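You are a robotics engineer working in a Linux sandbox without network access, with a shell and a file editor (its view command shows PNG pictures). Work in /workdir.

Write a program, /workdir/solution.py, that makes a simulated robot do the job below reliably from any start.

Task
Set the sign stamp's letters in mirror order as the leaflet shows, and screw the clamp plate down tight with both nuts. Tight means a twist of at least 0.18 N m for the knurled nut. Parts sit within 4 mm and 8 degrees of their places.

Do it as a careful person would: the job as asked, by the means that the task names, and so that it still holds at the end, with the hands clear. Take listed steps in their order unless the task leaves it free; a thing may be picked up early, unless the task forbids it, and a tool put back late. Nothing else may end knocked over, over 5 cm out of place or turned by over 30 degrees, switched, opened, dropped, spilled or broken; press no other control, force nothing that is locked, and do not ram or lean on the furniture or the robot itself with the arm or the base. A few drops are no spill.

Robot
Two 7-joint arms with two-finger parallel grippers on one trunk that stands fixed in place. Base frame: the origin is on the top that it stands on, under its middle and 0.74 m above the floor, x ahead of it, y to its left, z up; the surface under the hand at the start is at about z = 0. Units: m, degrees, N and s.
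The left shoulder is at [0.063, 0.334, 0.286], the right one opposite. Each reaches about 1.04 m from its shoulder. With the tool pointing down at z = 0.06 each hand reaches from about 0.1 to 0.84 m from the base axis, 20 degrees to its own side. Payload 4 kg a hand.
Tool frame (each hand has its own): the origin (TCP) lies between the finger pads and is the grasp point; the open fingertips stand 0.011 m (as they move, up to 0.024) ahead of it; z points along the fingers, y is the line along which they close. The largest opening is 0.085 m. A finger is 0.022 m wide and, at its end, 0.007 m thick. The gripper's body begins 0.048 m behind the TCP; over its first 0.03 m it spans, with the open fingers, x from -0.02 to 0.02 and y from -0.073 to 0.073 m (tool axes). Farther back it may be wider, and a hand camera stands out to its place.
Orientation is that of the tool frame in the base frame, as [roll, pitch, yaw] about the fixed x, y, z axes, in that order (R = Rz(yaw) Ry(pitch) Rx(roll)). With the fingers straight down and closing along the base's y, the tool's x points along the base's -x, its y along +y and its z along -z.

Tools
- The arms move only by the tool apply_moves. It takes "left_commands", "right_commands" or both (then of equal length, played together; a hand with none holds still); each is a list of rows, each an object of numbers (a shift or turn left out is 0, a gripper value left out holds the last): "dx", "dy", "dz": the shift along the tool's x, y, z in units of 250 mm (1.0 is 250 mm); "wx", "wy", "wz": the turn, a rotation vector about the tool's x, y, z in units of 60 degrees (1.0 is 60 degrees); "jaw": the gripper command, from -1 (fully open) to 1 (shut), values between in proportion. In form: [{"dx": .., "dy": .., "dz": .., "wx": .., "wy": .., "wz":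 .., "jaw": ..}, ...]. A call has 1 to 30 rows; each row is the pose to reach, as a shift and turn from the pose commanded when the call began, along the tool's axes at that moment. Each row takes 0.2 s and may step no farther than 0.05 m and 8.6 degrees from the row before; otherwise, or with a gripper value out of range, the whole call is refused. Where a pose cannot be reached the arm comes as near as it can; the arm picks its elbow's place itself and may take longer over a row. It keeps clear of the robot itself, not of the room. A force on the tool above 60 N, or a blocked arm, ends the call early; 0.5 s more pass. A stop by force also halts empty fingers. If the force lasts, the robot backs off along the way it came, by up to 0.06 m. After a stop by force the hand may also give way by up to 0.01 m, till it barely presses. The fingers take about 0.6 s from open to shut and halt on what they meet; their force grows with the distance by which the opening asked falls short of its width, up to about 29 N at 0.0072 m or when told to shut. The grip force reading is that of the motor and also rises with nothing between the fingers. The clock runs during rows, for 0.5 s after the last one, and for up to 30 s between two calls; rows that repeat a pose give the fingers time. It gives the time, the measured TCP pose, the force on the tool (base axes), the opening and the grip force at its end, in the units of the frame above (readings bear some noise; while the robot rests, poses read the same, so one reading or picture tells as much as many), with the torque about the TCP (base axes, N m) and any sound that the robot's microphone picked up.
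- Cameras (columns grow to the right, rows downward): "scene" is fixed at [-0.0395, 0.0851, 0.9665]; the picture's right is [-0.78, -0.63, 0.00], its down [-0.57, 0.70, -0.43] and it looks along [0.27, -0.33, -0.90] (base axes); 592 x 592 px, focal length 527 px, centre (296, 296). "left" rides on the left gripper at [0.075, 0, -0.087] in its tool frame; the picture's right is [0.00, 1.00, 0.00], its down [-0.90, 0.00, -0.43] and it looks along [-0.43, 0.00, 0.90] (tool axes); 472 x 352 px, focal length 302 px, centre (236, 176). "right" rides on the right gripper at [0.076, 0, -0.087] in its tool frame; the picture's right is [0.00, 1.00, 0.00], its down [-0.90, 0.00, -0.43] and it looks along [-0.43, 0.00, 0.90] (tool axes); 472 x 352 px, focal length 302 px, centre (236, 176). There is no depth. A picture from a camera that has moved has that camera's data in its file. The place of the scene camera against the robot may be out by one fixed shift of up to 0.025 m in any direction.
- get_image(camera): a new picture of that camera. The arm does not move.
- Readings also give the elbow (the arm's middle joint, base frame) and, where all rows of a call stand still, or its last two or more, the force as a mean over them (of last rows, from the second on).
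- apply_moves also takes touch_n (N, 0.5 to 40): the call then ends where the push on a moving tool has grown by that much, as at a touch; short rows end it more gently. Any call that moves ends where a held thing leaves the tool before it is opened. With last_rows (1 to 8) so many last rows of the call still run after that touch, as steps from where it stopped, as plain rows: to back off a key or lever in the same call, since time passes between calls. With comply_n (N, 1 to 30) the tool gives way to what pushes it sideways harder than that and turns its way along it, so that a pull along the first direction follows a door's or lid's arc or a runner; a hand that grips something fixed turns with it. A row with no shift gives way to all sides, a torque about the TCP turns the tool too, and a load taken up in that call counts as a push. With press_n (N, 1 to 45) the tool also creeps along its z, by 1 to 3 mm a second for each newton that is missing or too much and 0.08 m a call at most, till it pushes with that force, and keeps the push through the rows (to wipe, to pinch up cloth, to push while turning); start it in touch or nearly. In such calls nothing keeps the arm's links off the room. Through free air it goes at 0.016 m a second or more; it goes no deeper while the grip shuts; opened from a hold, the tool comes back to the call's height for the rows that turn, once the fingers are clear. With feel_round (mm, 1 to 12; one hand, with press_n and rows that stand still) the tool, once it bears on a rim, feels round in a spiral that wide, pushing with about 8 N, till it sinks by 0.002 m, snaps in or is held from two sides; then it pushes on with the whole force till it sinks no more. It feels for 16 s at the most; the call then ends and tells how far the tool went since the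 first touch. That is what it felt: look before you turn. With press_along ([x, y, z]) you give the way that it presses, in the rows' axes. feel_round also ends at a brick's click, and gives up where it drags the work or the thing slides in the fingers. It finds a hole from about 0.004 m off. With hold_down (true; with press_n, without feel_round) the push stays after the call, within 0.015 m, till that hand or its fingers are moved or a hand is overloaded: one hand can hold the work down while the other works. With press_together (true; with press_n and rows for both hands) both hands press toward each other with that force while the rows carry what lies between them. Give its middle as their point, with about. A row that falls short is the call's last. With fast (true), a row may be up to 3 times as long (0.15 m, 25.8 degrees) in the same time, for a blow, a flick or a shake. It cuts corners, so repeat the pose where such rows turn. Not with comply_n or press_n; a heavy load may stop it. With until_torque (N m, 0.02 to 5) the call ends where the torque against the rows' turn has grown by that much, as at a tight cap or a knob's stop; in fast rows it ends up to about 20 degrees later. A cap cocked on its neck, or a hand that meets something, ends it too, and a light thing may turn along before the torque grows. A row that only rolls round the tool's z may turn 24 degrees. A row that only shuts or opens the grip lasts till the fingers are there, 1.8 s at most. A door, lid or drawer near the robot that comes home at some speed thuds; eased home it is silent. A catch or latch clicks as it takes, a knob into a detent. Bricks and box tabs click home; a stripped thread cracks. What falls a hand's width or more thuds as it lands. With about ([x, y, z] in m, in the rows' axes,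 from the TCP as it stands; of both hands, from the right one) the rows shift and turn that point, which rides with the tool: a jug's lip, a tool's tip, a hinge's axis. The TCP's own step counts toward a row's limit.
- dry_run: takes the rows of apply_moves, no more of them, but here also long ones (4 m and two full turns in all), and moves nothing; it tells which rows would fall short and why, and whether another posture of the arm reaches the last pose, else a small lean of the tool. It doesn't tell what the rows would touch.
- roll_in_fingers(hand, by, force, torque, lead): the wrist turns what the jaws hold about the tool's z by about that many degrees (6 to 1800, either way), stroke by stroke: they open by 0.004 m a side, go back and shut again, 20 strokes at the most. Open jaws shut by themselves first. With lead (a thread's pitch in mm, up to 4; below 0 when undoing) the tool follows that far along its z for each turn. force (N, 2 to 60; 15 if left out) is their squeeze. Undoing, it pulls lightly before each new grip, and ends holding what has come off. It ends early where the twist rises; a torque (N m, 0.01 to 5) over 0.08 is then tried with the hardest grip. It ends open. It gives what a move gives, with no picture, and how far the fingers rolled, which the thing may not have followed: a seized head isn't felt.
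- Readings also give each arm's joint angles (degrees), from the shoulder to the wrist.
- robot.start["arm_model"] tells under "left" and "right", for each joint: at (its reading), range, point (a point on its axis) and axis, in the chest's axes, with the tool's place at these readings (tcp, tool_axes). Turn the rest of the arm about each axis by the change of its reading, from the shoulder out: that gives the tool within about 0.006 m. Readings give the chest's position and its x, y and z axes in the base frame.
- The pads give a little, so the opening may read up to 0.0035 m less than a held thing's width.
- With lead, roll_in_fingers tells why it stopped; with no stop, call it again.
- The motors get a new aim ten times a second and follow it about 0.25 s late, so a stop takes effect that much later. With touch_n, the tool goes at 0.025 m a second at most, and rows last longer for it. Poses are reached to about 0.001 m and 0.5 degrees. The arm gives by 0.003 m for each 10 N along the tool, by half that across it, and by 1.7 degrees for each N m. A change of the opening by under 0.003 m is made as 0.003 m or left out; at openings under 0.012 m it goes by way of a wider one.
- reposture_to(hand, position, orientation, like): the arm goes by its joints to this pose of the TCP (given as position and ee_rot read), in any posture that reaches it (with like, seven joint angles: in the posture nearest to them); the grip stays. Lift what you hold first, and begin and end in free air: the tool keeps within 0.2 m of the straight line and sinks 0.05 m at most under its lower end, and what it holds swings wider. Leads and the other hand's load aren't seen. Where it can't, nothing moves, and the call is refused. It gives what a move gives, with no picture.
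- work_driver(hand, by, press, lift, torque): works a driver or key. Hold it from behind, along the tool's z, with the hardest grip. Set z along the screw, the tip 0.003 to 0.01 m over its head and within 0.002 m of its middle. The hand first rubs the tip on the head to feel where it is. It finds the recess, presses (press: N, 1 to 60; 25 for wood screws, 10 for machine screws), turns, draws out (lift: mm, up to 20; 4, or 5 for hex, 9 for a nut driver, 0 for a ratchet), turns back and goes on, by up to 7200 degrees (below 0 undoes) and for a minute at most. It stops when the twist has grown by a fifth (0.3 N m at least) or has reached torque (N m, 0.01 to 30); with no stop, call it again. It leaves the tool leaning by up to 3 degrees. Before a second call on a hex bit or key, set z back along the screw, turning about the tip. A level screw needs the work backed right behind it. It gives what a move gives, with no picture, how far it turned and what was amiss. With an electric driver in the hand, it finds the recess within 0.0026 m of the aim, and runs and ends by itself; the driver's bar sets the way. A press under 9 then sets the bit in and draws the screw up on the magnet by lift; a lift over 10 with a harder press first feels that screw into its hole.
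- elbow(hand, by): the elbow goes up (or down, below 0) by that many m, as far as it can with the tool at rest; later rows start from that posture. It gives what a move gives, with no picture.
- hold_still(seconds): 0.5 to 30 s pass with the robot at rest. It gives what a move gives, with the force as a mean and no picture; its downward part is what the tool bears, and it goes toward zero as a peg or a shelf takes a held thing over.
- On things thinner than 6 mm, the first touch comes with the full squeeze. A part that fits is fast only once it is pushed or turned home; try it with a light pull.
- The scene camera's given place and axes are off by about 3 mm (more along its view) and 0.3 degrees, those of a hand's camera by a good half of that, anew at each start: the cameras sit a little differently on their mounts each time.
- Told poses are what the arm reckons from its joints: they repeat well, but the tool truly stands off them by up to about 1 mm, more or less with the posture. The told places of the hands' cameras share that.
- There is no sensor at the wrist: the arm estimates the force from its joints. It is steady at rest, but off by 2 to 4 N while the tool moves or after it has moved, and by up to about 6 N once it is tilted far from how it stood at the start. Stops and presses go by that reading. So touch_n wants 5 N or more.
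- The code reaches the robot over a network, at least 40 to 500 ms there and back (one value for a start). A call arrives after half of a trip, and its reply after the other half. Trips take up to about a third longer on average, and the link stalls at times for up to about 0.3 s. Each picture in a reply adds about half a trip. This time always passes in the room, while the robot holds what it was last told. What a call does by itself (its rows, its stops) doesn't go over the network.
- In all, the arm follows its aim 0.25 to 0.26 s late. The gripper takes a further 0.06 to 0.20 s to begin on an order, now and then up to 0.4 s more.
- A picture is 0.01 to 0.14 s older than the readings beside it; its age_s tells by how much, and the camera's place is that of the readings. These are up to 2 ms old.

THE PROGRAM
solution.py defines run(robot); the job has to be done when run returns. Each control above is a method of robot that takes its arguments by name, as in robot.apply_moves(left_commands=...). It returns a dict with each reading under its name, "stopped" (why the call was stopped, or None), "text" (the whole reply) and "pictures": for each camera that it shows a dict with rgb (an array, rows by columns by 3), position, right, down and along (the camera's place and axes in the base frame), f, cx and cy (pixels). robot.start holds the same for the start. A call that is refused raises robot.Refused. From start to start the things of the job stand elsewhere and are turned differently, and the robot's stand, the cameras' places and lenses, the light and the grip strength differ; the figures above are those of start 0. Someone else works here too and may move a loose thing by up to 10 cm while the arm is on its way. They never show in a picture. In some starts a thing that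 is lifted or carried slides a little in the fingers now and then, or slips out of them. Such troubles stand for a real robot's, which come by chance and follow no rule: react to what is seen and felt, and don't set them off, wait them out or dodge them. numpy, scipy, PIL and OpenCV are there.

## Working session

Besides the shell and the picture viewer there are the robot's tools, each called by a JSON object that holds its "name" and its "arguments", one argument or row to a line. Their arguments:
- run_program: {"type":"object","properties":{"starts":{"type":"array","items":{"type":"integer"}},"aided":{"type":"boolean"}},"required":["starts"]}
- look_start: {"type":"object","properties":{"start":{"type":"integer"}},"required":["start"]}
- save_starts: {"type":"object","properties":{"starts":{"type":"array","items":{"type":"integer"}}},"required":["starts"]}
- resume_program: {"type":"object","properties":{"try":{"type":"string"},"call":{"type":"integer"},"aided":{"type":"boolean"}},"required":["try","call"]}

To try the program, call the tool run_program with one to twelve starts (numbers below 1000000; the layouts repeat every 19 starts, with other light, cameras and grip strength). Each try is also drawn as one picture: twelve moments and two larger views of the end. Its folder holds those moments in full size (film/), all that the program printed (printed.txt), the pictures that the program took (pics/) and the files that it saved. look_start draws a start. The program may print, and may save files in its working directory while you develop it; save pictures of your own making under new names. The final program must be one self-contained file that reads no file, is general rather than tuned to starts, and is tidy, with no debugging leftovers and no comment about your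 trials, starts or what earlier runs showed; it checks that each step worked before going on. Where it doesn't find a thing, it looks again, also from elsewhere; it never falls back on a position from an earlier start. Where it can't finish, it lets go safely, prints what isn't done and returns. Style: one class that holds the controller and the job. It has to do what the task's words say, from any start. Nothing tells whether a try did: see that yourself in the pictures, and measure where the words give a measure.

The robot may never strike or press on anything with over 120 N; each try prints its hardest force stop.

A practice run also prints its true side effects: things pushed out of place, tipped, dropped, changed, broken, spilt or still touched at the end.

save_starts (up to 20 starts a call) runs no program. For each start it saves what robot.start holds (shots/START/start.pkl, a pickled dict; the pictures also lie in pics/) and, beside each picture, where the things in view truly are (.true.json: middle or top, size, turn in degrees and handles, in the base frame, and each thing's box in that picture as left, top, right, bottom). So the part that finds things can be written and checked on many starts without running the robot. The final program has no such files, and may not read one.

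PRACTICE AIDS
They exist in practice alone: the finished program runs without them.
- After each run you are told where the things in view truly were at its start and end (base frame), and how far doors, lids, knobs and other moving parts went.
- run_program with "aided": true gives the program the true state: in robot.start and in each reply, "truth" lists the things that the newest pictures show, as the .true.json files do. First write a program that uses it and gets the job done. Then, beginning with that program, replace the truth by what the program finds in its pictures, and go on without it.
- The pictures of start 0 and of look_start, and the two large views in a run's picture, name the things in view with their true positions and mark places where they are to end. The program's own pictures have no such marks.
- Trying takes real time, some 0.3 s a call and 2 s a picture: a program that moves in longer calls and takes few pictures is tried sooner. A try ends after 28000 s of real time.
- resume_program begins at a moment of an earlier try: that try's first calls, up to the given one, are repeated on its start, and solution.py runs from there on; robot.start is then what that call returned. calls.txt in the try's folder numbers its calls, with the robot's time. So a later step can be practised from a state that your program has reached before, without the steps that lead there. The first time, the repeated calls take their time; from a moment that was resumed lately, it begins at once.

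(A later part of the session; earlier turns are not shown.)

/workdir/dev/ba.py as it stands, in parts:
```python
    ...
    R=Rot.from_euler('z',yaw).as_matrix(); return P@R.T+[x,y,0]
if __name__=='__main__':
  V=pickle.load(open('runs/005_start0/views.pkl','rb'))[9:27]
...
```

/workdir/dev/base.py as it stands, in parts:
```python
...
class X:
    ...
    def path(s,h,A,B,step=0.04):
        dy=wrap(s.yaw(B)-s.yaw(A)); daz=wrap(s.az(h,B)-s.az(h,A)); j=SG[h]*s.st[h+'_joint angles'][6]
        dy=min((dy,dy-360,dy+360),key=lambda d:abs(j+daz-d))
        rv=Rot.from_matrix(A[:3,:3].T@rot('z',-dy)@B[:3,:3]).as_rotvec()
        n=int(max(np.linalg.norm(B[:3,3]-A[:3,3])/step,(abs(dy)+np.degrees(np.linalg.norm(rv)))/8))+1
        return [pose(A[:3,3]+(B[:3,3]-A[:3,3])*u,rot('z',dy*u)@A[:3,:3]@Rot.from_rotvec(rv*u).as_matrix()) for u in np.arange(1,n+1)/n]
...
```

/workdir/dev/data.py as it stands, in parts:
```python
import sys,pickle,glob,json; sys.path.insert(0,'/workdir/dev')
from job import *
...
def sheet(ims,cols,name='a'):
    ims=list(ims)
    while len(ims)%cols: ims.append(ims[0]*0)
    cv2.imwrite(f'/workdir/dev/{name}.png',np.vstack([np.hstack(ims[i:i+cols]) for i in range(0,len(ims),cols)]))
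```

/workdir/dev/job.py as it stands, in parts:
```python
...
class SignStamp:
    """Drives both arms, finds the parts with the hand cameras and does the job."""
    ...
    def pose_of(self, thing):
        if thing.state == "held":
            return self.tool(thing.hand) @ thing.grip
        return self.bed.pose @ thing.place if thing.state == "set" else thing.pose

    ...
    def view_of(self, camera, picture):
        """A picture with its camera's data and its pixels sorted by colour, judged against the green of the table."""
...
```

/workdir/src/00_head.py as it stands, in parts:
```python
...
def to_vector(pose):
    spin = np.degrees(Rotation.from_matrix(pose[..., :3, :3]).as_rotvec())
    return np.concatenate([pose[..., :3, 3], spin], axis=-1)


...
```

{"name": "run_program", "arguments": {
  "starts": [3,4,5,6],
  "aided": true
}}

```text
start 3: the program ran to its end; ended at 263 s after 196 calls; force stops 0; side effects: none; picture: runs/021_start3/film.png
truly, at the start (base frame, m): type bed middle [0.246, 0.003, 0.018], turned -92.0 degrees; letter s stamp middle [0.146, -0.052, 0.019], turned -1.0 degrees; letter p stamp middle [0.098, 0.035, 0.019], turned -88.0 degrees; letter r stamp middle [0.288, -0.177, 0.019], turned -53.0 degrees; letter i stamp middle [0.011, 0.217, 0.019], turned 87.0 degrees; letter n stamp middle [0.408, -0.301, 0.019], turned -164.0 degrees; letter g stamp middle [0.133, 0.082, 0.019], turned -176.0 degrees; daisy stamp middle [0.389, 0.134, 0.019], turned 65.0 degrees; letter f stamp middle [0.334, 0.188, 0.019], turned -4.0 degrees; letter a stamp middle [0.214, 0.213, 0.019], turned -10.0 degrees; letter i stamp middle [0.232, 0.318, 0.019], turned -125.0 degrees; letter r stamp middle [0.333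, -0.249, 0.019], turned 81.0 degrees; daisy stamp middle [0.172, -0.159, 0.019], turned 163.0 degrees; clamp plate middle [0.394, -0.043, 0.017], turned -88.0 degrees; knurled nut middle [0.387, 0.39, 0.005], turned -153.0 degrees; knurled nut middle [0.245, -0.328, 0.005], turned -11.0 degrees
truly, at the end (base frame, m): type bed middle [0.246, 0.003, 0.018], turned -92.0 degrees; letter s stamp middle [0.146, -0.052, 0.019], turned -1.0 degrees; letter p stamp middle [0.098, 0.035, 0.019], turned -88.0 degrees; letter r stamp middle [0.288, -0.177, 0.019], turned -53.0 degrees; letter i stamp middle [0.011, 0.217, 0.019], turned 87.0 degrees; letter n stamp middle [0.408, -0.346, 0.01], turned 117.0 degrees; letter g stamp middle [0.268, 0.053, 0.03], turned -92.0 degrees; daisy stamp middle [0.389, 0.134, 0.019], turned 65.0 degrees; letter f stamp middle [0.334, 0.188, 0.019], turned -4.0 degrees; letter a stamp middle [0.214, 0.213, 0.019], turned -10.0 degrees; letter i stamp middle [0.232, 0.318, 0.019], turned -125.0 degrees; letter r stamp middle [0.333, -0.249, 0.019], turned 81.0 degrees; daisy stamp middle [0.172, -0.159, 0.019], turned 163.0 degrees; clamp plate middle [0.394, -0.043, 0.017], turned -88.0 degrees; knurled nut middle [0.387, 0.39, 0.005], turned -153.0 degrees; knurled nut middle [0.245, -0.328, 0.005], turned -11.0 degrees
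", line 1347, in do_job
    self.set_stamp(glyph, y, index)
    ~~~~~~~~~~~~~~^^^^^^^^^^^^^^^^^
  File "solution.py", line 1413, in f
    try: r=getattr(SignStamp,name)(s,*a,**k)
           ~~~~~~~~~~~~~~~~~~~~~~~^^^^^^^^^^
  File "solution.py", line 1221, in set_stamp
    hand = self.fetch("stamp", glyph, place)
  File "solution.py", line 1056, in fetch
    things = self.search(lambda: self.known(kind, glyph=glyph), f"the {glyph + ' ' if glyph else ''}{kind}")
  File "solution.py", line 923, in search
    raise RuntimeError(f"{name} cannot be found")
RuntimeError: the N stamp cannot be found

start 4: the program ran to its end; ended at 204 s after 173 calls; force stops 0; side effects: none; picture: runs/021_start4/film.png
truly, at the start (base frame, m): type bed middle [0.266, -0.021, 0.018], turned -85.0 degrees; letter s stamp middle [0.218, -0.255, 0.019], turned -34.0 degrees; letter p stamp middle [0.438, 0.196, 0.019], turned 113.0 degrees; letter r stamp middle [0.326, -0.188, 0.019], turned -70.0 degrees; letter i stamp middle [0.29, 0.243, 0.019], turned 49.0 degrees; letter n stamp middle [0.17, -0.164, 0.019], turned -24.0 degrees; letter g stamp middle [0.479, -0.283, 0.019], turned -57.0 degrees; letter a stamp middle [0.324, 0.165, 0.019], turned 116.0 degrees; letter r stamp middle [0.413, -0.262, 0.019], turned -177.0 degrees; daisy stamp middle [0.226, -0.412, 0.019], turned 72.0 degrees; clamp plate middle [0.415, -0.032, 0.017], turned -76.0 degrees; knurled nut middle [0.415, 0.146, 0.005], turned 49.0 degrees; knurled nut middle [0.308, -0.417, 0.005], turned -20.0 degrees; plate rest middle [0.415, -0.032, 0.007], turned -76.0 degrees; leaflet middle [0.605, -0.031, 0.133], turned -89.0 degrees; printed fair sign middle [0.596, -0.34, 0.001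], turned -96.0 degrees
truly, at the end (base frame, m): type bed middle [0.266, -0.021, 0.018], turned -85.0 degrees; letter s stamp middle [0.218, -0.255, 0.019], turned -34.0 degrees; letter p stamp middle [0.438, 0.196, 0.019], turned 113.0 degrees; letter r stamp middle [0.326, -0.188, 0.019], turned -70.0 degrees; letter i stamp middle [0.29, 0.243, 0.019], turned 49.0 degrees; letter n stamp middle [0.17, -0.164, 0.019], turned -24.0 degrees; letter g stamp middle [0.432, -0.193, 0.019], turned -56.0 degrees; letter a stamp middle [0.324, 0.165, 0.019], turned 116.0 degrees; letter r stamp middle [0.413, -0.262, 0.019], turned -177.0 degrees; daisy stamp middle [0.226, -0.412, 0.019], turned 72.0 degrees; clamp plate middle [0.415, -0.032, 0.017], turned -76.0 degrees; knurled nut middle [0.415, 0.146, 0.005], turned 49.0 degrees; knurled nut middle [0.308, -0.417, 0.005], turned -20.0 degrees; plate rest middle [0.415, -0.032, 0.007], turned -76.0 degrees; leaflet middle [0.605, -0.031, 0.133], turned -89.0 degrees; printed fair sign middle [0.596, -0.34, 0.001], turned -96.0 degrees
Traceback (most recent call last):
  File "solution.py", line 1433, in run
    try: s.do_job(); print('end t',s.state['t'],'cpu %.0f'%(time.process_time()-c))
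         ~~~~~~~~^^
  File "solution.py", line 1347, in do_job
    self.set_stamp(glyph, y, index)
    ~~~~~~~~~~~~~~^^^^^^^^^^^^^^^^^
  File "solution.py", line 1413, in f
    try: r=getattr(SignStamp,name)(s,*a,**k)
           ~~~~~~~~~~~~~~~~~~~~~~~^^^^^^^^^^
  File "solution.py", line 1226, in set_stamp
    raise RuntimeError(f"the {glyph} stamp does not go in")
RuntimeError: the G stamp does not go in

start 5: the program ran to its end; ended at 957 s after 661 calls; force stops 0; side effects: none; picture: runs/021_start5/film.png
truly, at the start (base frame, m): type bed middle [0.31, 0.154, 0.018], turned -135.0 degrees; letter s stamp middle [0.171, 0.293, 0.019], turned -76.0 degrees; letter p stamp middle [0.46, 0.448, 0.019], turned -21.0 degrees; letter r stamp middle [0.232, -0.031, 0.019], turned 77.0 degrees; letter i stamp middle [0.488, 0.399, 0.019], turned 172.0 degrees; letter n stamp middle [0.026, 0.134, 0.019], turned 59.0 degrees; letter g stamp middle [0.248, 0.38, 0.019], turned -127.0 degrees; daisy stamp middle [0.389, 0.333, 0.019], turned 62.0 degrees; letter f stamp middle [0.404, 0.399, 0.019], turned 159.0 degrees; letter a stamp middle [0.561, 0.186, 0.019], turned 2.0 degrees; letter i stamp middle [0.402, 0.524, 0.019], turned 170.0 degrees; letter r stamp middle [0.1, -0.086, 0.019], turned -59.0 degrees; daisy stamp middle [0.083, 0.073, 0.019], turned 158.0 degrees; clamp plate middle [0.422, 0.102, 0.017], turned -131.0 degrees; knurled nut middle [0.506, 0.279, 0.005], turned 47.0 degrees; knurled nut middle [0.123, 0.218, 0.005], turned 44.0 degrees
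truly, at the end (base frame, m): type bed middle [0.304, 0.156, 0.018], turned -136.0 degrees; letter s stamp middle [0.283, 0.107, 0.029], turned -136.0 degrees; letter p stamp middle [0.298, 0.122, 0.029], turned -136.0 degrees; letter r stamp middle [0.313, 0.135, 0.029], turned -136.0 degrees; letter i stamp middle [0.297, 0.179, 0.029], turned -136.0 degrees; letter n stamp middle [0.341, 0.163, 0.029], turned -136.0 degrees; letter g stamp middle [0.355, 0.176, 0.029], turned -136.0 degrees; daisy stamp middle [0.326, 0.206, 0.029], turned -136.0 degrees; letter f stamp middle [0.269, 0.152, 0.029], turned -136.0 degrees; letter a stamp middle [0.283, 0.166, 0.029], turned -136.0 degrees; letter i stamp middle [0.327, 0.149, 0.029], turned -136.0 degrees; letter r stamp middle [0.312, 0.193, 0.029], turned -136.0 degrees; daisy stamp middle [0.254, 0.137, 0.029], turned 44.0 degrees; clamp plate middle [0.304, 0.157, 0.022], turned -136.0 degrees; knurled nut middle [0.376, 0.226, 0.03], turned -13.0 degrees; knurled nut middle [0.232, 0.087, 0.03], turned 71.0 degrees
end t 956.6 cpu 14

start 6: the program ran to its end; ended at 816 s after 525 calls; force stops 0; side effects: none; picture: runs/021_start6/film.png
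truly, at the start (base frame, m): type bed middle [0.289, 0.011, 0.018], turned -91.0 degrees; letter s stamp middle [0.187, 0.138, 0.019], turned 101.0 degrees; letter p stamp middle [0.357, 0.27, 0.019], turned -65.0 degrees; letter r stamp middle [0.286, -0.162, 0.019], turned -10.0 degrees; letter i stamp middle [0.216, 0.303, 0.019], turned 38.0 degrees; letter n stamp middle [0.333, -0.187, 0.019], turned 7.0 degrees; letter g stamp middle [0.211, -0.244, 0.019], turned -77.0 degrees; daisy stamp middle [0.496, 0.248, 0.019], turned 44.0 degrees; letter f stamp middle [0.442, 0.405, 0.019], turned 54.0 degrees; letter a stamp middle [0.358, 0.178, 0.019], turned -60.0 degrees; letter i stamp middle [0.428, 0.212, 0.019], turned 94.0 degrees; letter r stamp middle [0.45, -0.188, 0.019], turned 82.0 degrees; daisy stamp middle [0.178, -0.073, 0.019], turned -78.0 degrees; clamp plate middle [0.421, 0.01, 0.017], turned -90.0 degrees; knurled nut middle [0.089, 0.152, 0.005], turned -170.0 degrees; knurled nut middle [0.312, -0.297, 0.005], turned -176.0 degrees
truly, at the end (base frame, m): type bed middle [0.29, 0.013, 0.018], turned -92.0 degrees; letter s stamp middle [0.309, -0.037, 0.029], turned -92.0 degrees; letter p stamp middle [0.31, -0.016, 0.029], turned -92.0 degrees; letter r stamp middle [0.27, 0.044, 0.029], turned -92.0 degrees; letter i stamp middle [0.27, 0.024, 0.029], turned 88.0 degrees; letter n stamp middle [0.312, 0.043, 0.029], turned -92.0 degrees; letter g stamp middle [0.313, 0.062, 0.029], turned -92.0 degrees; daisy stamp middle [0.267, -0.036, 0.029], turned 88.0 degrees; letter f stamp middle [0.268, -0.015, 0.029], turned -92.0 degrees; letter a stamp middle [0.269, 0.005, 0.029], turned -92.0 degrees; letter i stamp middle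 [0.311, 0.023, 0.029], turned 88.0 degrees; letter r stamp middle [0.311, 0.003, 0.029], turned -92.0 degrees; daisy stamp middle [0.271, 0.064, 0.029], turned 88.0 degrees; clamp plate middle [0.29, 0.012, 0.022], turned -92.0 degrees; knurled nut middle [0.286, -0.087, 0.03], turned -164.0 degrees; knurled nut middle [0.294, 0.113, 0.03], turned -105.0 degrees
end t 815.8 cpu 20
```

```bash
cd /workdir; grep -A 32 "set_stamp N" runs/021_start3/log.txt | cut -c1-200; echo ------; grep -A 40 "set_stamp G" runs/021_start4/log.txt | cut -c1-200
```

```text
 83  123.9 set_stamp N 0.021 1
 83  123.9  park left
 88  131.0  observe right view22 AFIINPRRSddnnp
 88  131.0  take way(right stamp:N:loose P(0.4049 -0.3027 0.0410 y-162.9 l0.0))
 90  134.7   play right 10 {'touch_n': 8.0} err [-0.4, -0.4, 0.1, 0.0, 0.0, -0.2] F [-0.3, -1.3, -0.5] w 0.0363  
 93  138.4   play right 4 {} err [-0.2, -0.2, 0.3, 0.0, 0.0, -0.2] F [-1.0, 1.9, -1.4] w 0 stopped in row 4 (right hand): the held thing left the tool; the commanded pose is now the measured one {'sto
 93  138.4  FAILED take
 93  138.4  survey  0
 97  146.2   observe right view23 AFIIPRRSddnnp
100  148.6   observe right view24 AFIIPRRSddnnp
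103  151.1   observe right view25 AFIIPRRSddnnp
106  153.8   observe right view26 AFIIPRRSddnnp
109  158.8   elbow right dt 2.1 34.4 -> 19.3 moved 0.0008 
110  158.8   observe right view27 AFIIPRRSddnnp
110  158.8   park right
115  167.5   observe left view28 AFIIPRRSddnnp
118  170.0   observe left view29 AFIIPRRSddnnp
121  172.4   observe left view30 AFIIPRRSddnnp
124  175.1   observe left view31 AFIIPRRSddnnp
127  177.9   observe left view32 AFIIPRRSddnnp
127  177.9  survey  1
130  185.2   elbow left dt 2.4 129.6 -> 122.5 moved 0.0007874 
131  185.2   observe left view33 AFIIPRRSddnnp
134  188.4   observe left view34 AFIIPRRSddnnp
137  191.1   observe left view35 AFIIPRRSddnnp
140  194.1   observe left view36 AFIIPRRSddnnp
143  196.9   observe left view37 AFIIPRRSddnnp
143  196.9   park left
148  202.7   observe right view38 AFIIPRRSddnnp
151  206.6   observe right view39 AFIIPRRSddnnp
154  210.4   observe right view40 AFIIPRRSddnnp
157  213.8   observe right view41 AFIIPRRSddnnp
160  218.4   observe right view42 AFIIPRRSddnnp
------
 56   87.6 set_stamp G 0.021 0
 56   87.6  park left
 61  102.5  elbow right dt 3.8 77.7 -> 158.9 moved 0.0002 
 63  104.9  observe right view17 AFGIINPRRSddnnp
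 63  104.9  take way(right stamp:G:loose P(0.4801 -0.2852 0.0410 y123.3 l0.0))
 65  108.9   play right 10 {'touch_n': 8.0} err [0.3, 0.2, -0.1, 0.1, 0.1, -0.2] F [0.5, -0.8, 2.9] w 0.0364  
 68  112.8  seat_stamp right 0.021 0
 69  112.8   DRY FAIL right [5.99, 0.42, 0.1, 117.51, 0.09, 0.05] [58.19, 0.42, 0.05, 36.7, -0.0, 0.0]
 69  112.8   reposture right P(0.4798 -0.2855 0.1018 y123.5 l0.1)
 70  112.8   FAILED reposture
 70  112.8   FLY FAIL right P(0.2816 0.0273 0.1051 y94.9 l0.0)
 71  112.8   DRY FAIL right [5.99, 0.42, 0.1, 117.51, 0.09, 0.05] [58.19, 0.42, 0.05, 36.7, -0.0, 0.0]
 71  112.8   reposture right P(0.4798 -0.2855 0.1018 y123.5 l0.1)
 72  112.8   FAILED reposture
 72  112.8   FLY FAIL right P(0.2816 0.0273 0.1051 y94.9 l0.0)
 73  112.8   DRY FAIL right [5.99, 0.42, 0.1, 117.51, 0.09, 0.05] [58.19, 0.42, 0.05, 36.7, -0.0, 0.0]
 73  112.8   reposture right P(0.4798 -0.2855 0.1018 y123.5 l0.1)
 74  112.8   FAILED reposture
 74  112.8   FLY FAIL right P(0.2816 0.0273 0.1051 y94.9 l0.0)
 75  112.8   DRY FAIL right [5.99, 0.42, 0.1, 117.51, 0.09, 0.05] [58.19, 0.42, 0.05, 36.7, -0.0, 0.0]
 75  112.8   reposture right P(0.4798 -0.2855 0.1018 y123.5 l0.1)
 76  112.8   FAILED reposture
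 76  112.8   FLY FAIL right P(0.2816 0.0273 0.1051 y94.9 l0.0)
 76  112.8  FAILED seat_stamp
 76  112.8  put_aside right P(-0.0500 0.0210 0.0120 y0.0 l0.0)
 79  116.0   observe right view18 AFIINPRRSddnnp
 79  116.0   grip view18 True [-0.1, -0.1, 1.3, -0.0, -0.6, -0.1] sup [0.9135 104]
 81  120.3   play right 10 {'touch_n': 6.0} err [-0.3, 0.2, -4.3, -0.2, -0.1, 0.1] F [0.8, -1.1, 2.3] w 0.022 stopped in row 10 (right hand): the force on the tool changed by as much as was asked; the
 85  124.0   observe right view19 AFGIINPRRSddnnp
 85  124.0  take way(right stamp:G:loose P(0.4332 -0.1955 0.0410 y124.0 l0.0))
 87  128.5   play right 10 {'touch_n': 8.0} err [0.5, -0.0, 0.1, 0.3, 0.2, 0.0] F [-0.5, -0.6, 2.6] w 0.0367  
 90  132.3  seat_stamp right 0.021 0
 91  132.3   DRY FAIL right [19.72, 0.4, 0.1, 104.28, 0.14, 0.24] [58.21, 0.42, 0.05, 36.68, -0.0, 0.0]
 91  132.3   reposture right P(0.4329 -0.1955 0.1014 y124.0 l0.3)
 92  132.3   FAILED reposture
 92  132.3   FLY FAIL right P(0.2816 0.0275 0.1049 y94.9 l0.0)
 93  132.3   DRY FAIL right [19.72, 0.4, 0.1, 104.28, 0.14, 0.24] [58.21, 0.42, 0.05, 36.68, -0.0, 0.0]
 93  132.3   reposture right P(0.4329 -0.1955 0.1014 y124.0 l0.3)
 94  132.3   FAILED reposture
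 94  132.3   FLY FAIL right P(0.2816 0.0275 0.1049 y94.9 l0.0)
 95  132.3   DRY FAIL right [19.72, 0.4, 0.1, 104.28, 0.14, 0.24] [58.21, 0.42, 0.05, 36.68, -0.0, 0.0]
```

```bash
cd /workdir && grep -A 70 "set_nut -0.1" runs/021_start5/log.txt | cut -c1-150; grep -c . runs/021_start5/log.txt; grep -E "SOUND|FAIL|feel_in|put_aside" runs/021_start[56]/log.txt | cut -c1-170
```

```text
413  567.2 set_nut -0.1
416  570.0  observe left view70 nn
416  570.0  take way(left nut:None:loose P(0.5079 0.2798 0.0265 y60.0 l0.0))
418  573.8   play left 10 {'touch_n': 8.0} err [-0.0, -0.4, 0.8, -0.1, -0.1, -0.2] F [-1.1, 1.5, -1.1] w 0.0391  
421  577.3  screw_nut left -0.1
424  579.0   grip view71 True [-0.3, 0.3, 0.7, -0.8, -0.0, 0.0] sup [0.7313 67]
424  579.0   bed view71 True [1.2, -0.2, -0.1] sup [0.7538 86]
426  582.4   play left 5 {'touch_n': 6.0} err [0.7, -0.3, -3.1, 0.1, 0.2, 0.1] F [0.8, 1.1, -0.8] w 0.0239 stopped in row 5 (left hand): the force on 
426  582.4   nut touch 0.007069
427  586.1   play left 7 {'press_n': 5.0} err [2.8, 1.6, 0.6, -0.1, 0.6, 0.0] F [-1.9, -4.2, 4.5] w 0.0239  
427  586.1   nut started 0.006365
432  594.5   stroke 0 -56.25 25.5 25.5 [-1.8, 1.2, -2.1] -28
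436  600.9   stroke 1 -67.5 25.5 25.5 [0.5, 1.4, -1.3] -25.5
440  607.3   stroke 2 -78.75 23.9 23.9 [0.1, 0.6, -1.2] -20.8
444  613.1   stroke 3 -56.25 23.9 23.9 [0.9, 1.2, 0.0] -28.1
448  619.4   stroke 4 -78.75 23.9 23.9 [-0.1, 0.9, -0.5] -22.2
452  625.2   stroke 5 -56.25 23.9 23.9 [0.2, 0.1, -0.9] -28.6
456  631.9   stroke 6 -78.75 23.9 23.9 [-0.5, -0.3, 0.3] -22.7
460  637.7   stroke 7 -56.25 23.9 23.9 [0.5, 0.1, -0.1] -29
464  644.3   stroke 8 -78.75 23.9 23.9 [0.1, -0.0, -0.4] -23.3
468  650.3   stroke 9 -56.25 23.9 23.9 [-0.1, 0.1, 0.5] -27.8
472  656.9   stroke 10 -78.75 23.9 23.9 [0.4, -0.6, -0.1] -22.2
476  662.9   stroke 11 -56.25 23.9 23.9 [-0.5, -0.2, -0.4] -28.4
480  669.6   stroke 12 -78.75 23.9 23.9 [0.2, -0.3, 0.0] -22.2
484  675.5   stroke 13 -56.25 23.9 23.9 [0.3, -0.2, -0.2] -30.2
488  682.0   stroke 14 -78.75 23.9 23.9 [0.0, -0.2, -0.1] -23.1
492  687.8   stroke 15 -56.25 23.9 23.9 [0.2, -0.4, 0.2] -29.3
496  694.4   stroke 16 -78.75 23.9 23.9 [0.2, -0.6, 0.0] -22.5
500  700.4   stroke 17 -56.25 23.9 23.9 [0.4, -0.4, -0.2] -28.6
504  707.4   stroke 18 -78.75 23.9 25.8 [0.0, -0.5, -0.1] -22.5
508  713.1   stroke 19 -45 25.5 24.7 [0.2, -0.1, 0.1] -31.9
512  719.4   stroke 20 -56.25 25.8 24.7 [-0.2, 0.2, -0.4] -25.6
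516  725.7   stroke 21 -67.5 24.7 25.5 [0.3, 0.2, 0.3] -23.9
520  732.4   stroke 22 -78.75 24.7 25.5 [0.0, -0.2, -0.7] -20.4
524  738.1   stroke 23 -45 25.5 24.7 [-0.2, -0.5, -0.3] -29.9
528  744.5   stroke 24 -56.25 25.5 24.7 [-0.1, -0.0, -0.6] -26.6
532  750.9   stroke 25 -67.5 24.7 25.8 [-0.6, 0.2, -0.2] -23.6
534  752.4   bed view72 True [2.1, -0.0, -0.4] sup [0.8796 113]
534  752.4   check nut None 0.6719 [1.74, 2.43, 0.15, -0.08, 0.03, 0.0]
534  752.4 set_nut 0.1
537  759.6  elbow left dt 2.8 -67.5 -> -17.9 moved 0.0002449 
538  759.6  observe left view73 n
538  759.6  take way(left nut:None:loose P(0.1314 0.2197 0.0257 y180.0 l35.0))
540  763.5   play left 10 {'touch_n': 8.0} err [-0.0, 0.4, -0.7, -0.2, 0.1, 0.0] F [-0.4, 0.0, -1.7] w 0.0388  
543  767.0  put_aside left P(0.1000 0.0000 0.0250 y0.0 l0.0)
546  769.1   observe left view74 
546  769.1   grip view74 True [0.8, 0.7, -2.8, -0.1, 0.4, 0.0] sup [0.8158 38]
548  772.9   play left 10 {'touch_n': 6.0} err [0.3, -0.6, -0.1, -0.0, 0.0, 0.2] F [-1.1, -1.0, -1.4] w 0.0258  
552  776.2   observe left view75 n
552  776.2  park left
559  785.3  observe right view76 n
559  785.3  take way(right nut:None:loose P(0.2058 0.2038 0.0265 y120.0 l0.0))
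561  789.1   play right 10 {'touch_n': 8.0} err [-0.2, 0.0, -0.2, -0.1, -0.2, -0.0] F [-1.1, -1.2, 1.7] w 0.0388  
564  792.8  screw_nut right 0.1
567  794.2   grip view77 True [0.3, 0.5, 0.5, -1.0, 0.1, -0.0] sup [0.7536 69]
567  794.2   bed view77 True [0.3, 0.8, -0.0] sup [0.7928 100]
569  797.2   play right 5 {'touch_n': 6.0} err [0.7, 0.2, -7.8, 0.1, -0.3, -0.1] F [-2.6, -2.6, 1.2] w 0.0251 stopped in row 4 (right hand): the force
569  797.2   nut touch 0.0118
569  797.2   feel_in right 3
570  802.1    play right 2 {'press_n': 8.0, 'feel_round': 3} err [-0.8, 2.5, 5.8, -0.1, 0.3, 0.1] F [-2.0, -1.7, 1.6] w 0.0239 stopped in row 2 (right
571  805.8   play right 7 {'press_n': 5.0} err [-0.4, -0.1, 0.7, 0.0, 0.1, 0.1] F [-3.9, -2.5, 5.7] w 0.0239  
571  805.8   nut started 0.005283
576  814.5   stroke 0 -56.25 25.5 25.5 [1.9, 0.4, -2.4] 19
580  821.2   stroke 1 -67.5 25.5 25.5 [0.7, -0.4, -1.2] 4.8
584  828.1   stroke 2 -78.75 24.3 23.9 [1.7, 0.2, -1.7] -4.2
588  834.4   stroke 3 -56.25 23.9 23.9 [-0.6, -0.0, -1.0] 6.4
592  841.8   stroke 4 -78.75 23.9 23.9 [1.8, 0.5, -0.5] 0
596  847.8   stroke 5 -56.25 23.9 23.9 [-0.6, -0.1, -0.6] 7.3
600  854.5   stroke 6 -78.75 23.9 23.9 [-0.2, 0.1, 0.1] 0.9
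604  860.8   stroke 7 -56.25 23.9 23.9 [-0.3, -0.0, -0.4] 7.6
608  867.7   stroke 8 -78.75 23.9 23.9 [-0.6, -0.1, -0.4] 3.9
309
runs/021_start5/log.txt: 73   91.8  put_aside left P(-0.0500 0.0210 0.0120 y0.0 l0.0)
runs/021_start5/log.txt:193  256.1  put_aside left P(0.0500 0.0210 0.0120 y0.0 l0.0)
runs/021_start5/log.txt:303  408.5   feel_in left 2
runs/021_start5/log.txt:335  463.4  put_aside left P(0.0500 -0.0210 0.0120 y0.0 l0.0)
runs/021_start5/log.txt:370  505.0  FAILED seat_stamp
runs/021_start5/log.txt:370  505.0  put_aside left P(0.0500 -0.0210 0.0120 y0.0 l0.0)
runs/021_start5/log.txt:408  550.7   feel_in left 2
runs/021_start5/log.txt:543  767.0  put_aside left P(0.1000 0.0000 0.0250 y0.0 l0.0)
runs/021_start5/log.txt:569  797.2   feel_in right 3
runs/021_start6/log.txt: 72  110.7   feel_in left 2
runs/021_start6/log.txt:238  343.0   feel_in right 2
runs/021_start6/log.txt:296  435.1   feel_in left 2
runs/021_start6/log.txt:426  641.8   feel_in right 3
```

```bash
cd /workdir && cat > dev/v.py <<'EOF'
import sys,pickle,cv2,numpy as np
sys.path.insert(0,'/workdir/dev')
from job import *
np.set_printoptions(precision=3,suppress=True,linewidth=200)
NS=SimpleNamespace
def load(run): 
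    V=pickle.load(open(f'/workdir/runs/{run}/views.pkl','rb'))
    for v in V: v['rgb']=cv2.imdecode(v['rgb'],1)
    return V
class Fake:
    def __init__(s,st): s.start=st
def at(V,i,things=True):
    """job + view in the state of picture i"""
    v=V[i]; J=SignStamp(Fake(v['state'])); J.mount=dict(v['mount']); J.table_tint=dict(v['tint'])
    if things:
        J.things=[NS(**t) for t in v['things']]
        for t in J.things:
            if t.kind in('bed','plate','leaflet'): setattr(J,t.kind,t)
            if t.state=='held': J.held[t.hand]=t
    w=J.view_of(v['hand'],v); w.rgb=v['rgb']; return J,w
def sheet(ims,cols,name='a'):
    ims=list(ims)
    while len(ims)%cols: ims.append(ims[0]*0)
    cv2.imwrite(f'/workdir/dev/{name}.png',np.vstack([np.hstack(ims[i:i+cols]) for i in range(0,len(ims),cols)]))
def label(im,t): im=np.ascontiguousarray(im); cv2.putText(im,str(t),(3,13),0,.45,(255,255,0),1); return im
if __name__=='__main__':
    V=load(sys.argv[1]); sc=float(sys.argv[4])
    sheet([label(cv2.resize(V[i]['rgb'][...,::-1],(int(472*sc),int(352*sc)),interpolation=cv2.INTER_CUBIC),i) for i in eval(sys.argv[2])],int(sys.argv[3]))
EOF
python dev/v.py 021_start3 "[22,23,24,25]" 2 1.3; python - <<'EOF'
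import pickle
V=pickle.load(open('/workdir/runs/021_start3/views.pkl','rb'))
print([t for t in V[24]['truth'] if 'n stamp' in str(t)])
S=pickle.load(open('/workdir/shots/3/start.pkl','rb'))
print([j['range'] for j in S['arm_model']['right']['joints']] if 'joints' in S['arm_model']['right'] else S['arm_model']['right'])
EOF
grep -B8 -A3 "FAILED seat_stamp" runs/021_start5/log.txt | cut -c1-170
```

```text
[{'name': 'letter n stamp', 'centre': [0.408, -0.346, 0.01], 'size': [0.02, 0.03, 0.037], 'yaw': 117.0, 'tilt': 90, 'foot_top_z': [0.0, 0.02]}]
{'at': [58.37, 25.84, 87.28, 105.87, -26.75, 74.51, -143.75], 'range': [[-175.0, 175.0], [-126.0, 126.0], [-175.0, 175.0], [2.0, 145.0], [-175.0, 175.0], [-117.0, 117.0], [-175.0, 175.0]], 'point': [[0.06, -0.33, -0.1283], [0.0646, -0.3328, 0.0], [0.1181, -0.2581, 0.1894], [0.1689, -0.175, 0.3759], [0.3336, -0.2888, 0.3177], [0.4161, -0.3491, 0.2895], [0.4161, -0.3493, 0.1221]], 'axis': [[0.0, 0.0, 1.0], [-0.8515, 0.5244, 0.0], [-0.2286, -0.3711, -0.9], [0.431, 0.7904, -0.4354], [-0.7771, 0.5703, 0.266], [0.5913, 0.8065, -0.0017], [0.0002, 0.002, 1.0]], 'slides': [False, False, False, False, False, False, False], 'tcp': [0.4161, -0.3495, -0.02], 'tool_axes': [[-1.0, 0.0, 0.0002], [0.0, 1.0, -0.002], [-0.0002, -0.002, -1.0]]}
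355  486.4   bed view60 True [0.9, -0.1, -0.0] sup [0.901 80]
357  490.4   play left 15 {'touch_n': 6.0} err [-0.3, 0.4, -15.9, -0.1, -0.1, -0.2] F [0.0, 0.0, 0.4] w 0.022 stopped in row 11 (left hand): the force on the tool changed
361  492.8   grip view61 True [1.4, -0.1, -0.3, 0.0, -1.8, 0.0] sup [0.9179 76]
361  492.8   bed view61 True [-0.2, 0.4, 0.0] sup [0.9674 81]
363  496.8   play left 15 {'touch_n': 6.0} err [0.1, 0.1, -15.2, 0.1, -0.1, 0.3] F [-0.1, 1.1, 1.1] w 0.022 stopped in row 12 (left hand): the force on the tool changed b
367  499.2   grip view62 True [-1.6, 0.1, -0.0, -0.0, 1.6, -0.0] sup [0.8119 79]
367  499.2   bed view62 True [-0.3, -0.0, -0.0] sup [0.9812 81]
369  503.6   play left 15 {'touch_n': 6.0} err [-0.3, 0.3, -15.6, 0.2, 0.2, -0.1] F [-1.1, 0.1, 0.1] w 0.022 stopped in row 12 (left hand): the force on the tool changed 
370  505.0  FAILED seat_stamp
370  505.0  put_aside left P(0.0500 -0.0210 0.0120 y0.0 l0.0)
373  507.0   observe left view63 nnp
373  507.0   grip view63 True [2.7, -0.9, -1.2, 0.4, -1.2, 0.1] sup [0.8978 93]
```

View /workdir/dev/a.png

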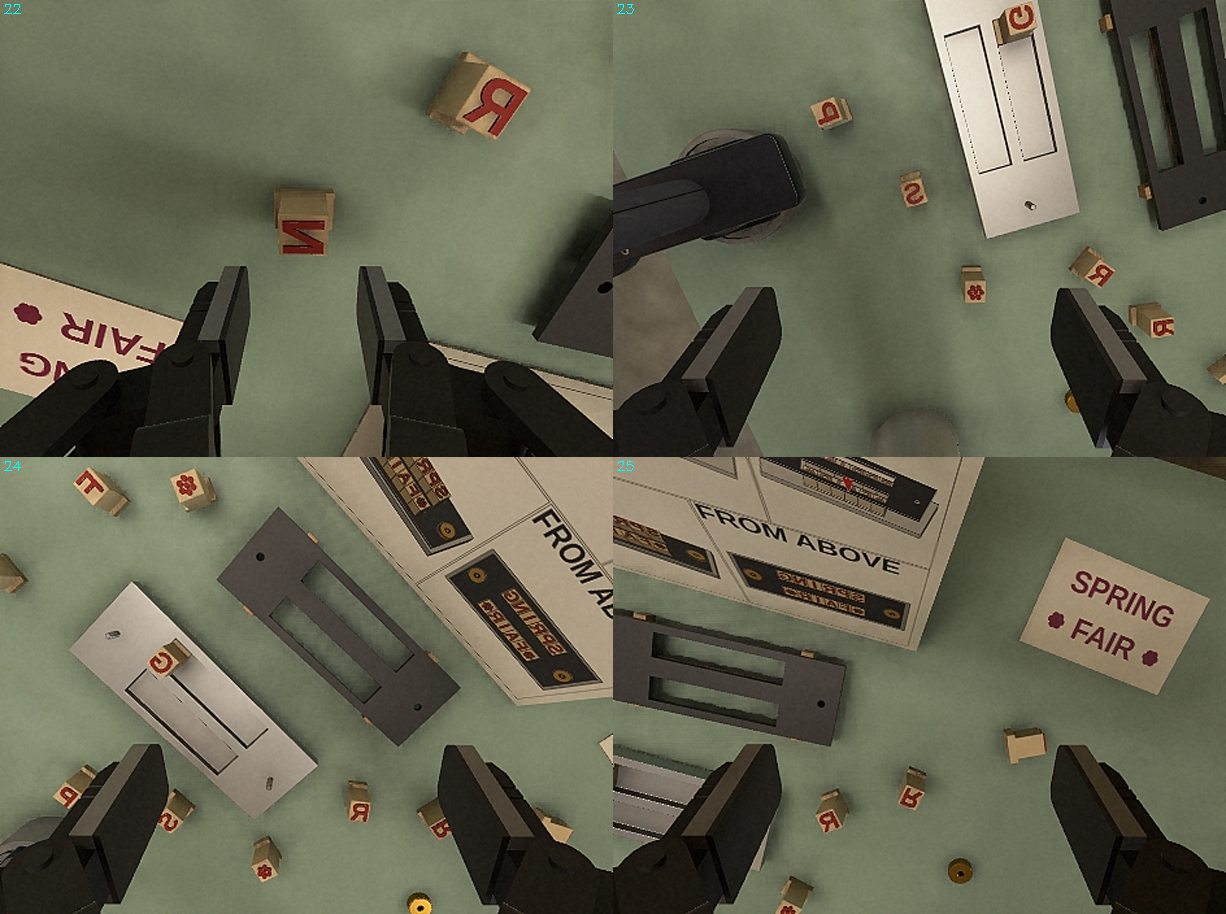

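```bash
cd /workdir && grep -A 14 "set_stamp daisy -0.021 5" runs/021_start5/log.txt | cut -c1-170; python dev/v.py 021_start5 "[59,60,61,62]" 2 1.3; python - <<'EOF'
import sys; sys.path.insert(0,'/workdir/dev')
from v import *
V=load('021_start5')
for i in (60,61,62,63):
    J,w=at(V,i); l=J.held['left']
    tr=[t for t in V[i]['truth'] if 'daisy' in t['name']]
    print(i,to_vector(inv(l.grip))*[1e3,1e3,1e3,1,1,1],[(t['centre'],t['yaw'],t.get('tilt')) for t in tr],J.pose_of(l)[:3,3])
EOF
```

```text
327  453.8 set_stamp daisy -0.021 5
330  456.0  observe left view56 dnnp
330  456.0  take way(left stamp:daisy:loose P(0.0840 0.0745 0.0410 y67.4 l0.0))
332  459.6   play left 10 {'touch_n': 8.0} err [0.3, -0.1, 0.8, -0.2, 0.4, 0.2] F [-0.8, -0.4, -1.9] w 0.0338  
335  463.4  put_aside left P(0.0500 -0.0210 0.0120 y0.0 l0.0)
338  466.6   observe left view57 nnp
338  466.6   grip view57 True [1.1, 2.2, -1.1, -0.4, 0.4, 0.2] sup [0.9091 90]
340  470.6   play left 10 {'touch_n': 6.0} err [-0.0, 0.1, -2.1, -0.3, 0.1, -0.2] F [-1.6, 0.1, -0.6] w 0.0198 stopped in row 10 (left hand): the force on the tool change
344  473.9   observe left view58 dnnp
347  477.4  observe left view59 dnnp
347  477.4  take way(left stamp:daisy:loose P(0.1567 0.1040 0.0410 y66.8 l0.0))
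349  481.2   play left 11 {'touch_n': 8.0} err [0.8, 0.1, -0.3, -0.0, 0.3, 0.3] F [0.0, 1.5, -0.9] w 0.0365  
352  484.9  seat_stamp left -0.021 5
355  486.4   grip view60 True [-0.2, 0.2, -0.2, -0.0, 1.7, -0.0] sup [0.8003 79]
355  486.4   bed view60 True [0.9, -0.1, -0.0] sup [0.901 80]
60 [  1.026  -0.     41.306   0.    180.      0.   ] [([0.331, 0.205, 0.03], -135.0, 0), ([0.262, 0.135, 0.082], 45.0, 0)] [0.263 0.136 0.063]
61 [ -0.068  -0.221  41.556  -0.024 178.273   0.076] [([0.331, 0.205, 0.03], -135.0, 0), ([0.26, 0.134, 0.083], 45.0, 2)] [0.262 0.134 0.064]
62 [  -0.199   -0.12    41.878   -0.052 -179.939   -0.074] [([0.331, 0.205, 0.03], -135.0, 0), ([0.262, 0.135, 0.084], 45.0, 0)] [0.263 0.135 0.064]
63 [  0.162  -0.23   41.92    0.021 178.411   0.133] [([0.331, 0.205, 0.03], -135.0, 0), ([0.155, 0.106, 0.079], 0.0, 2)] [0.157 0.106 0.06 ]
```

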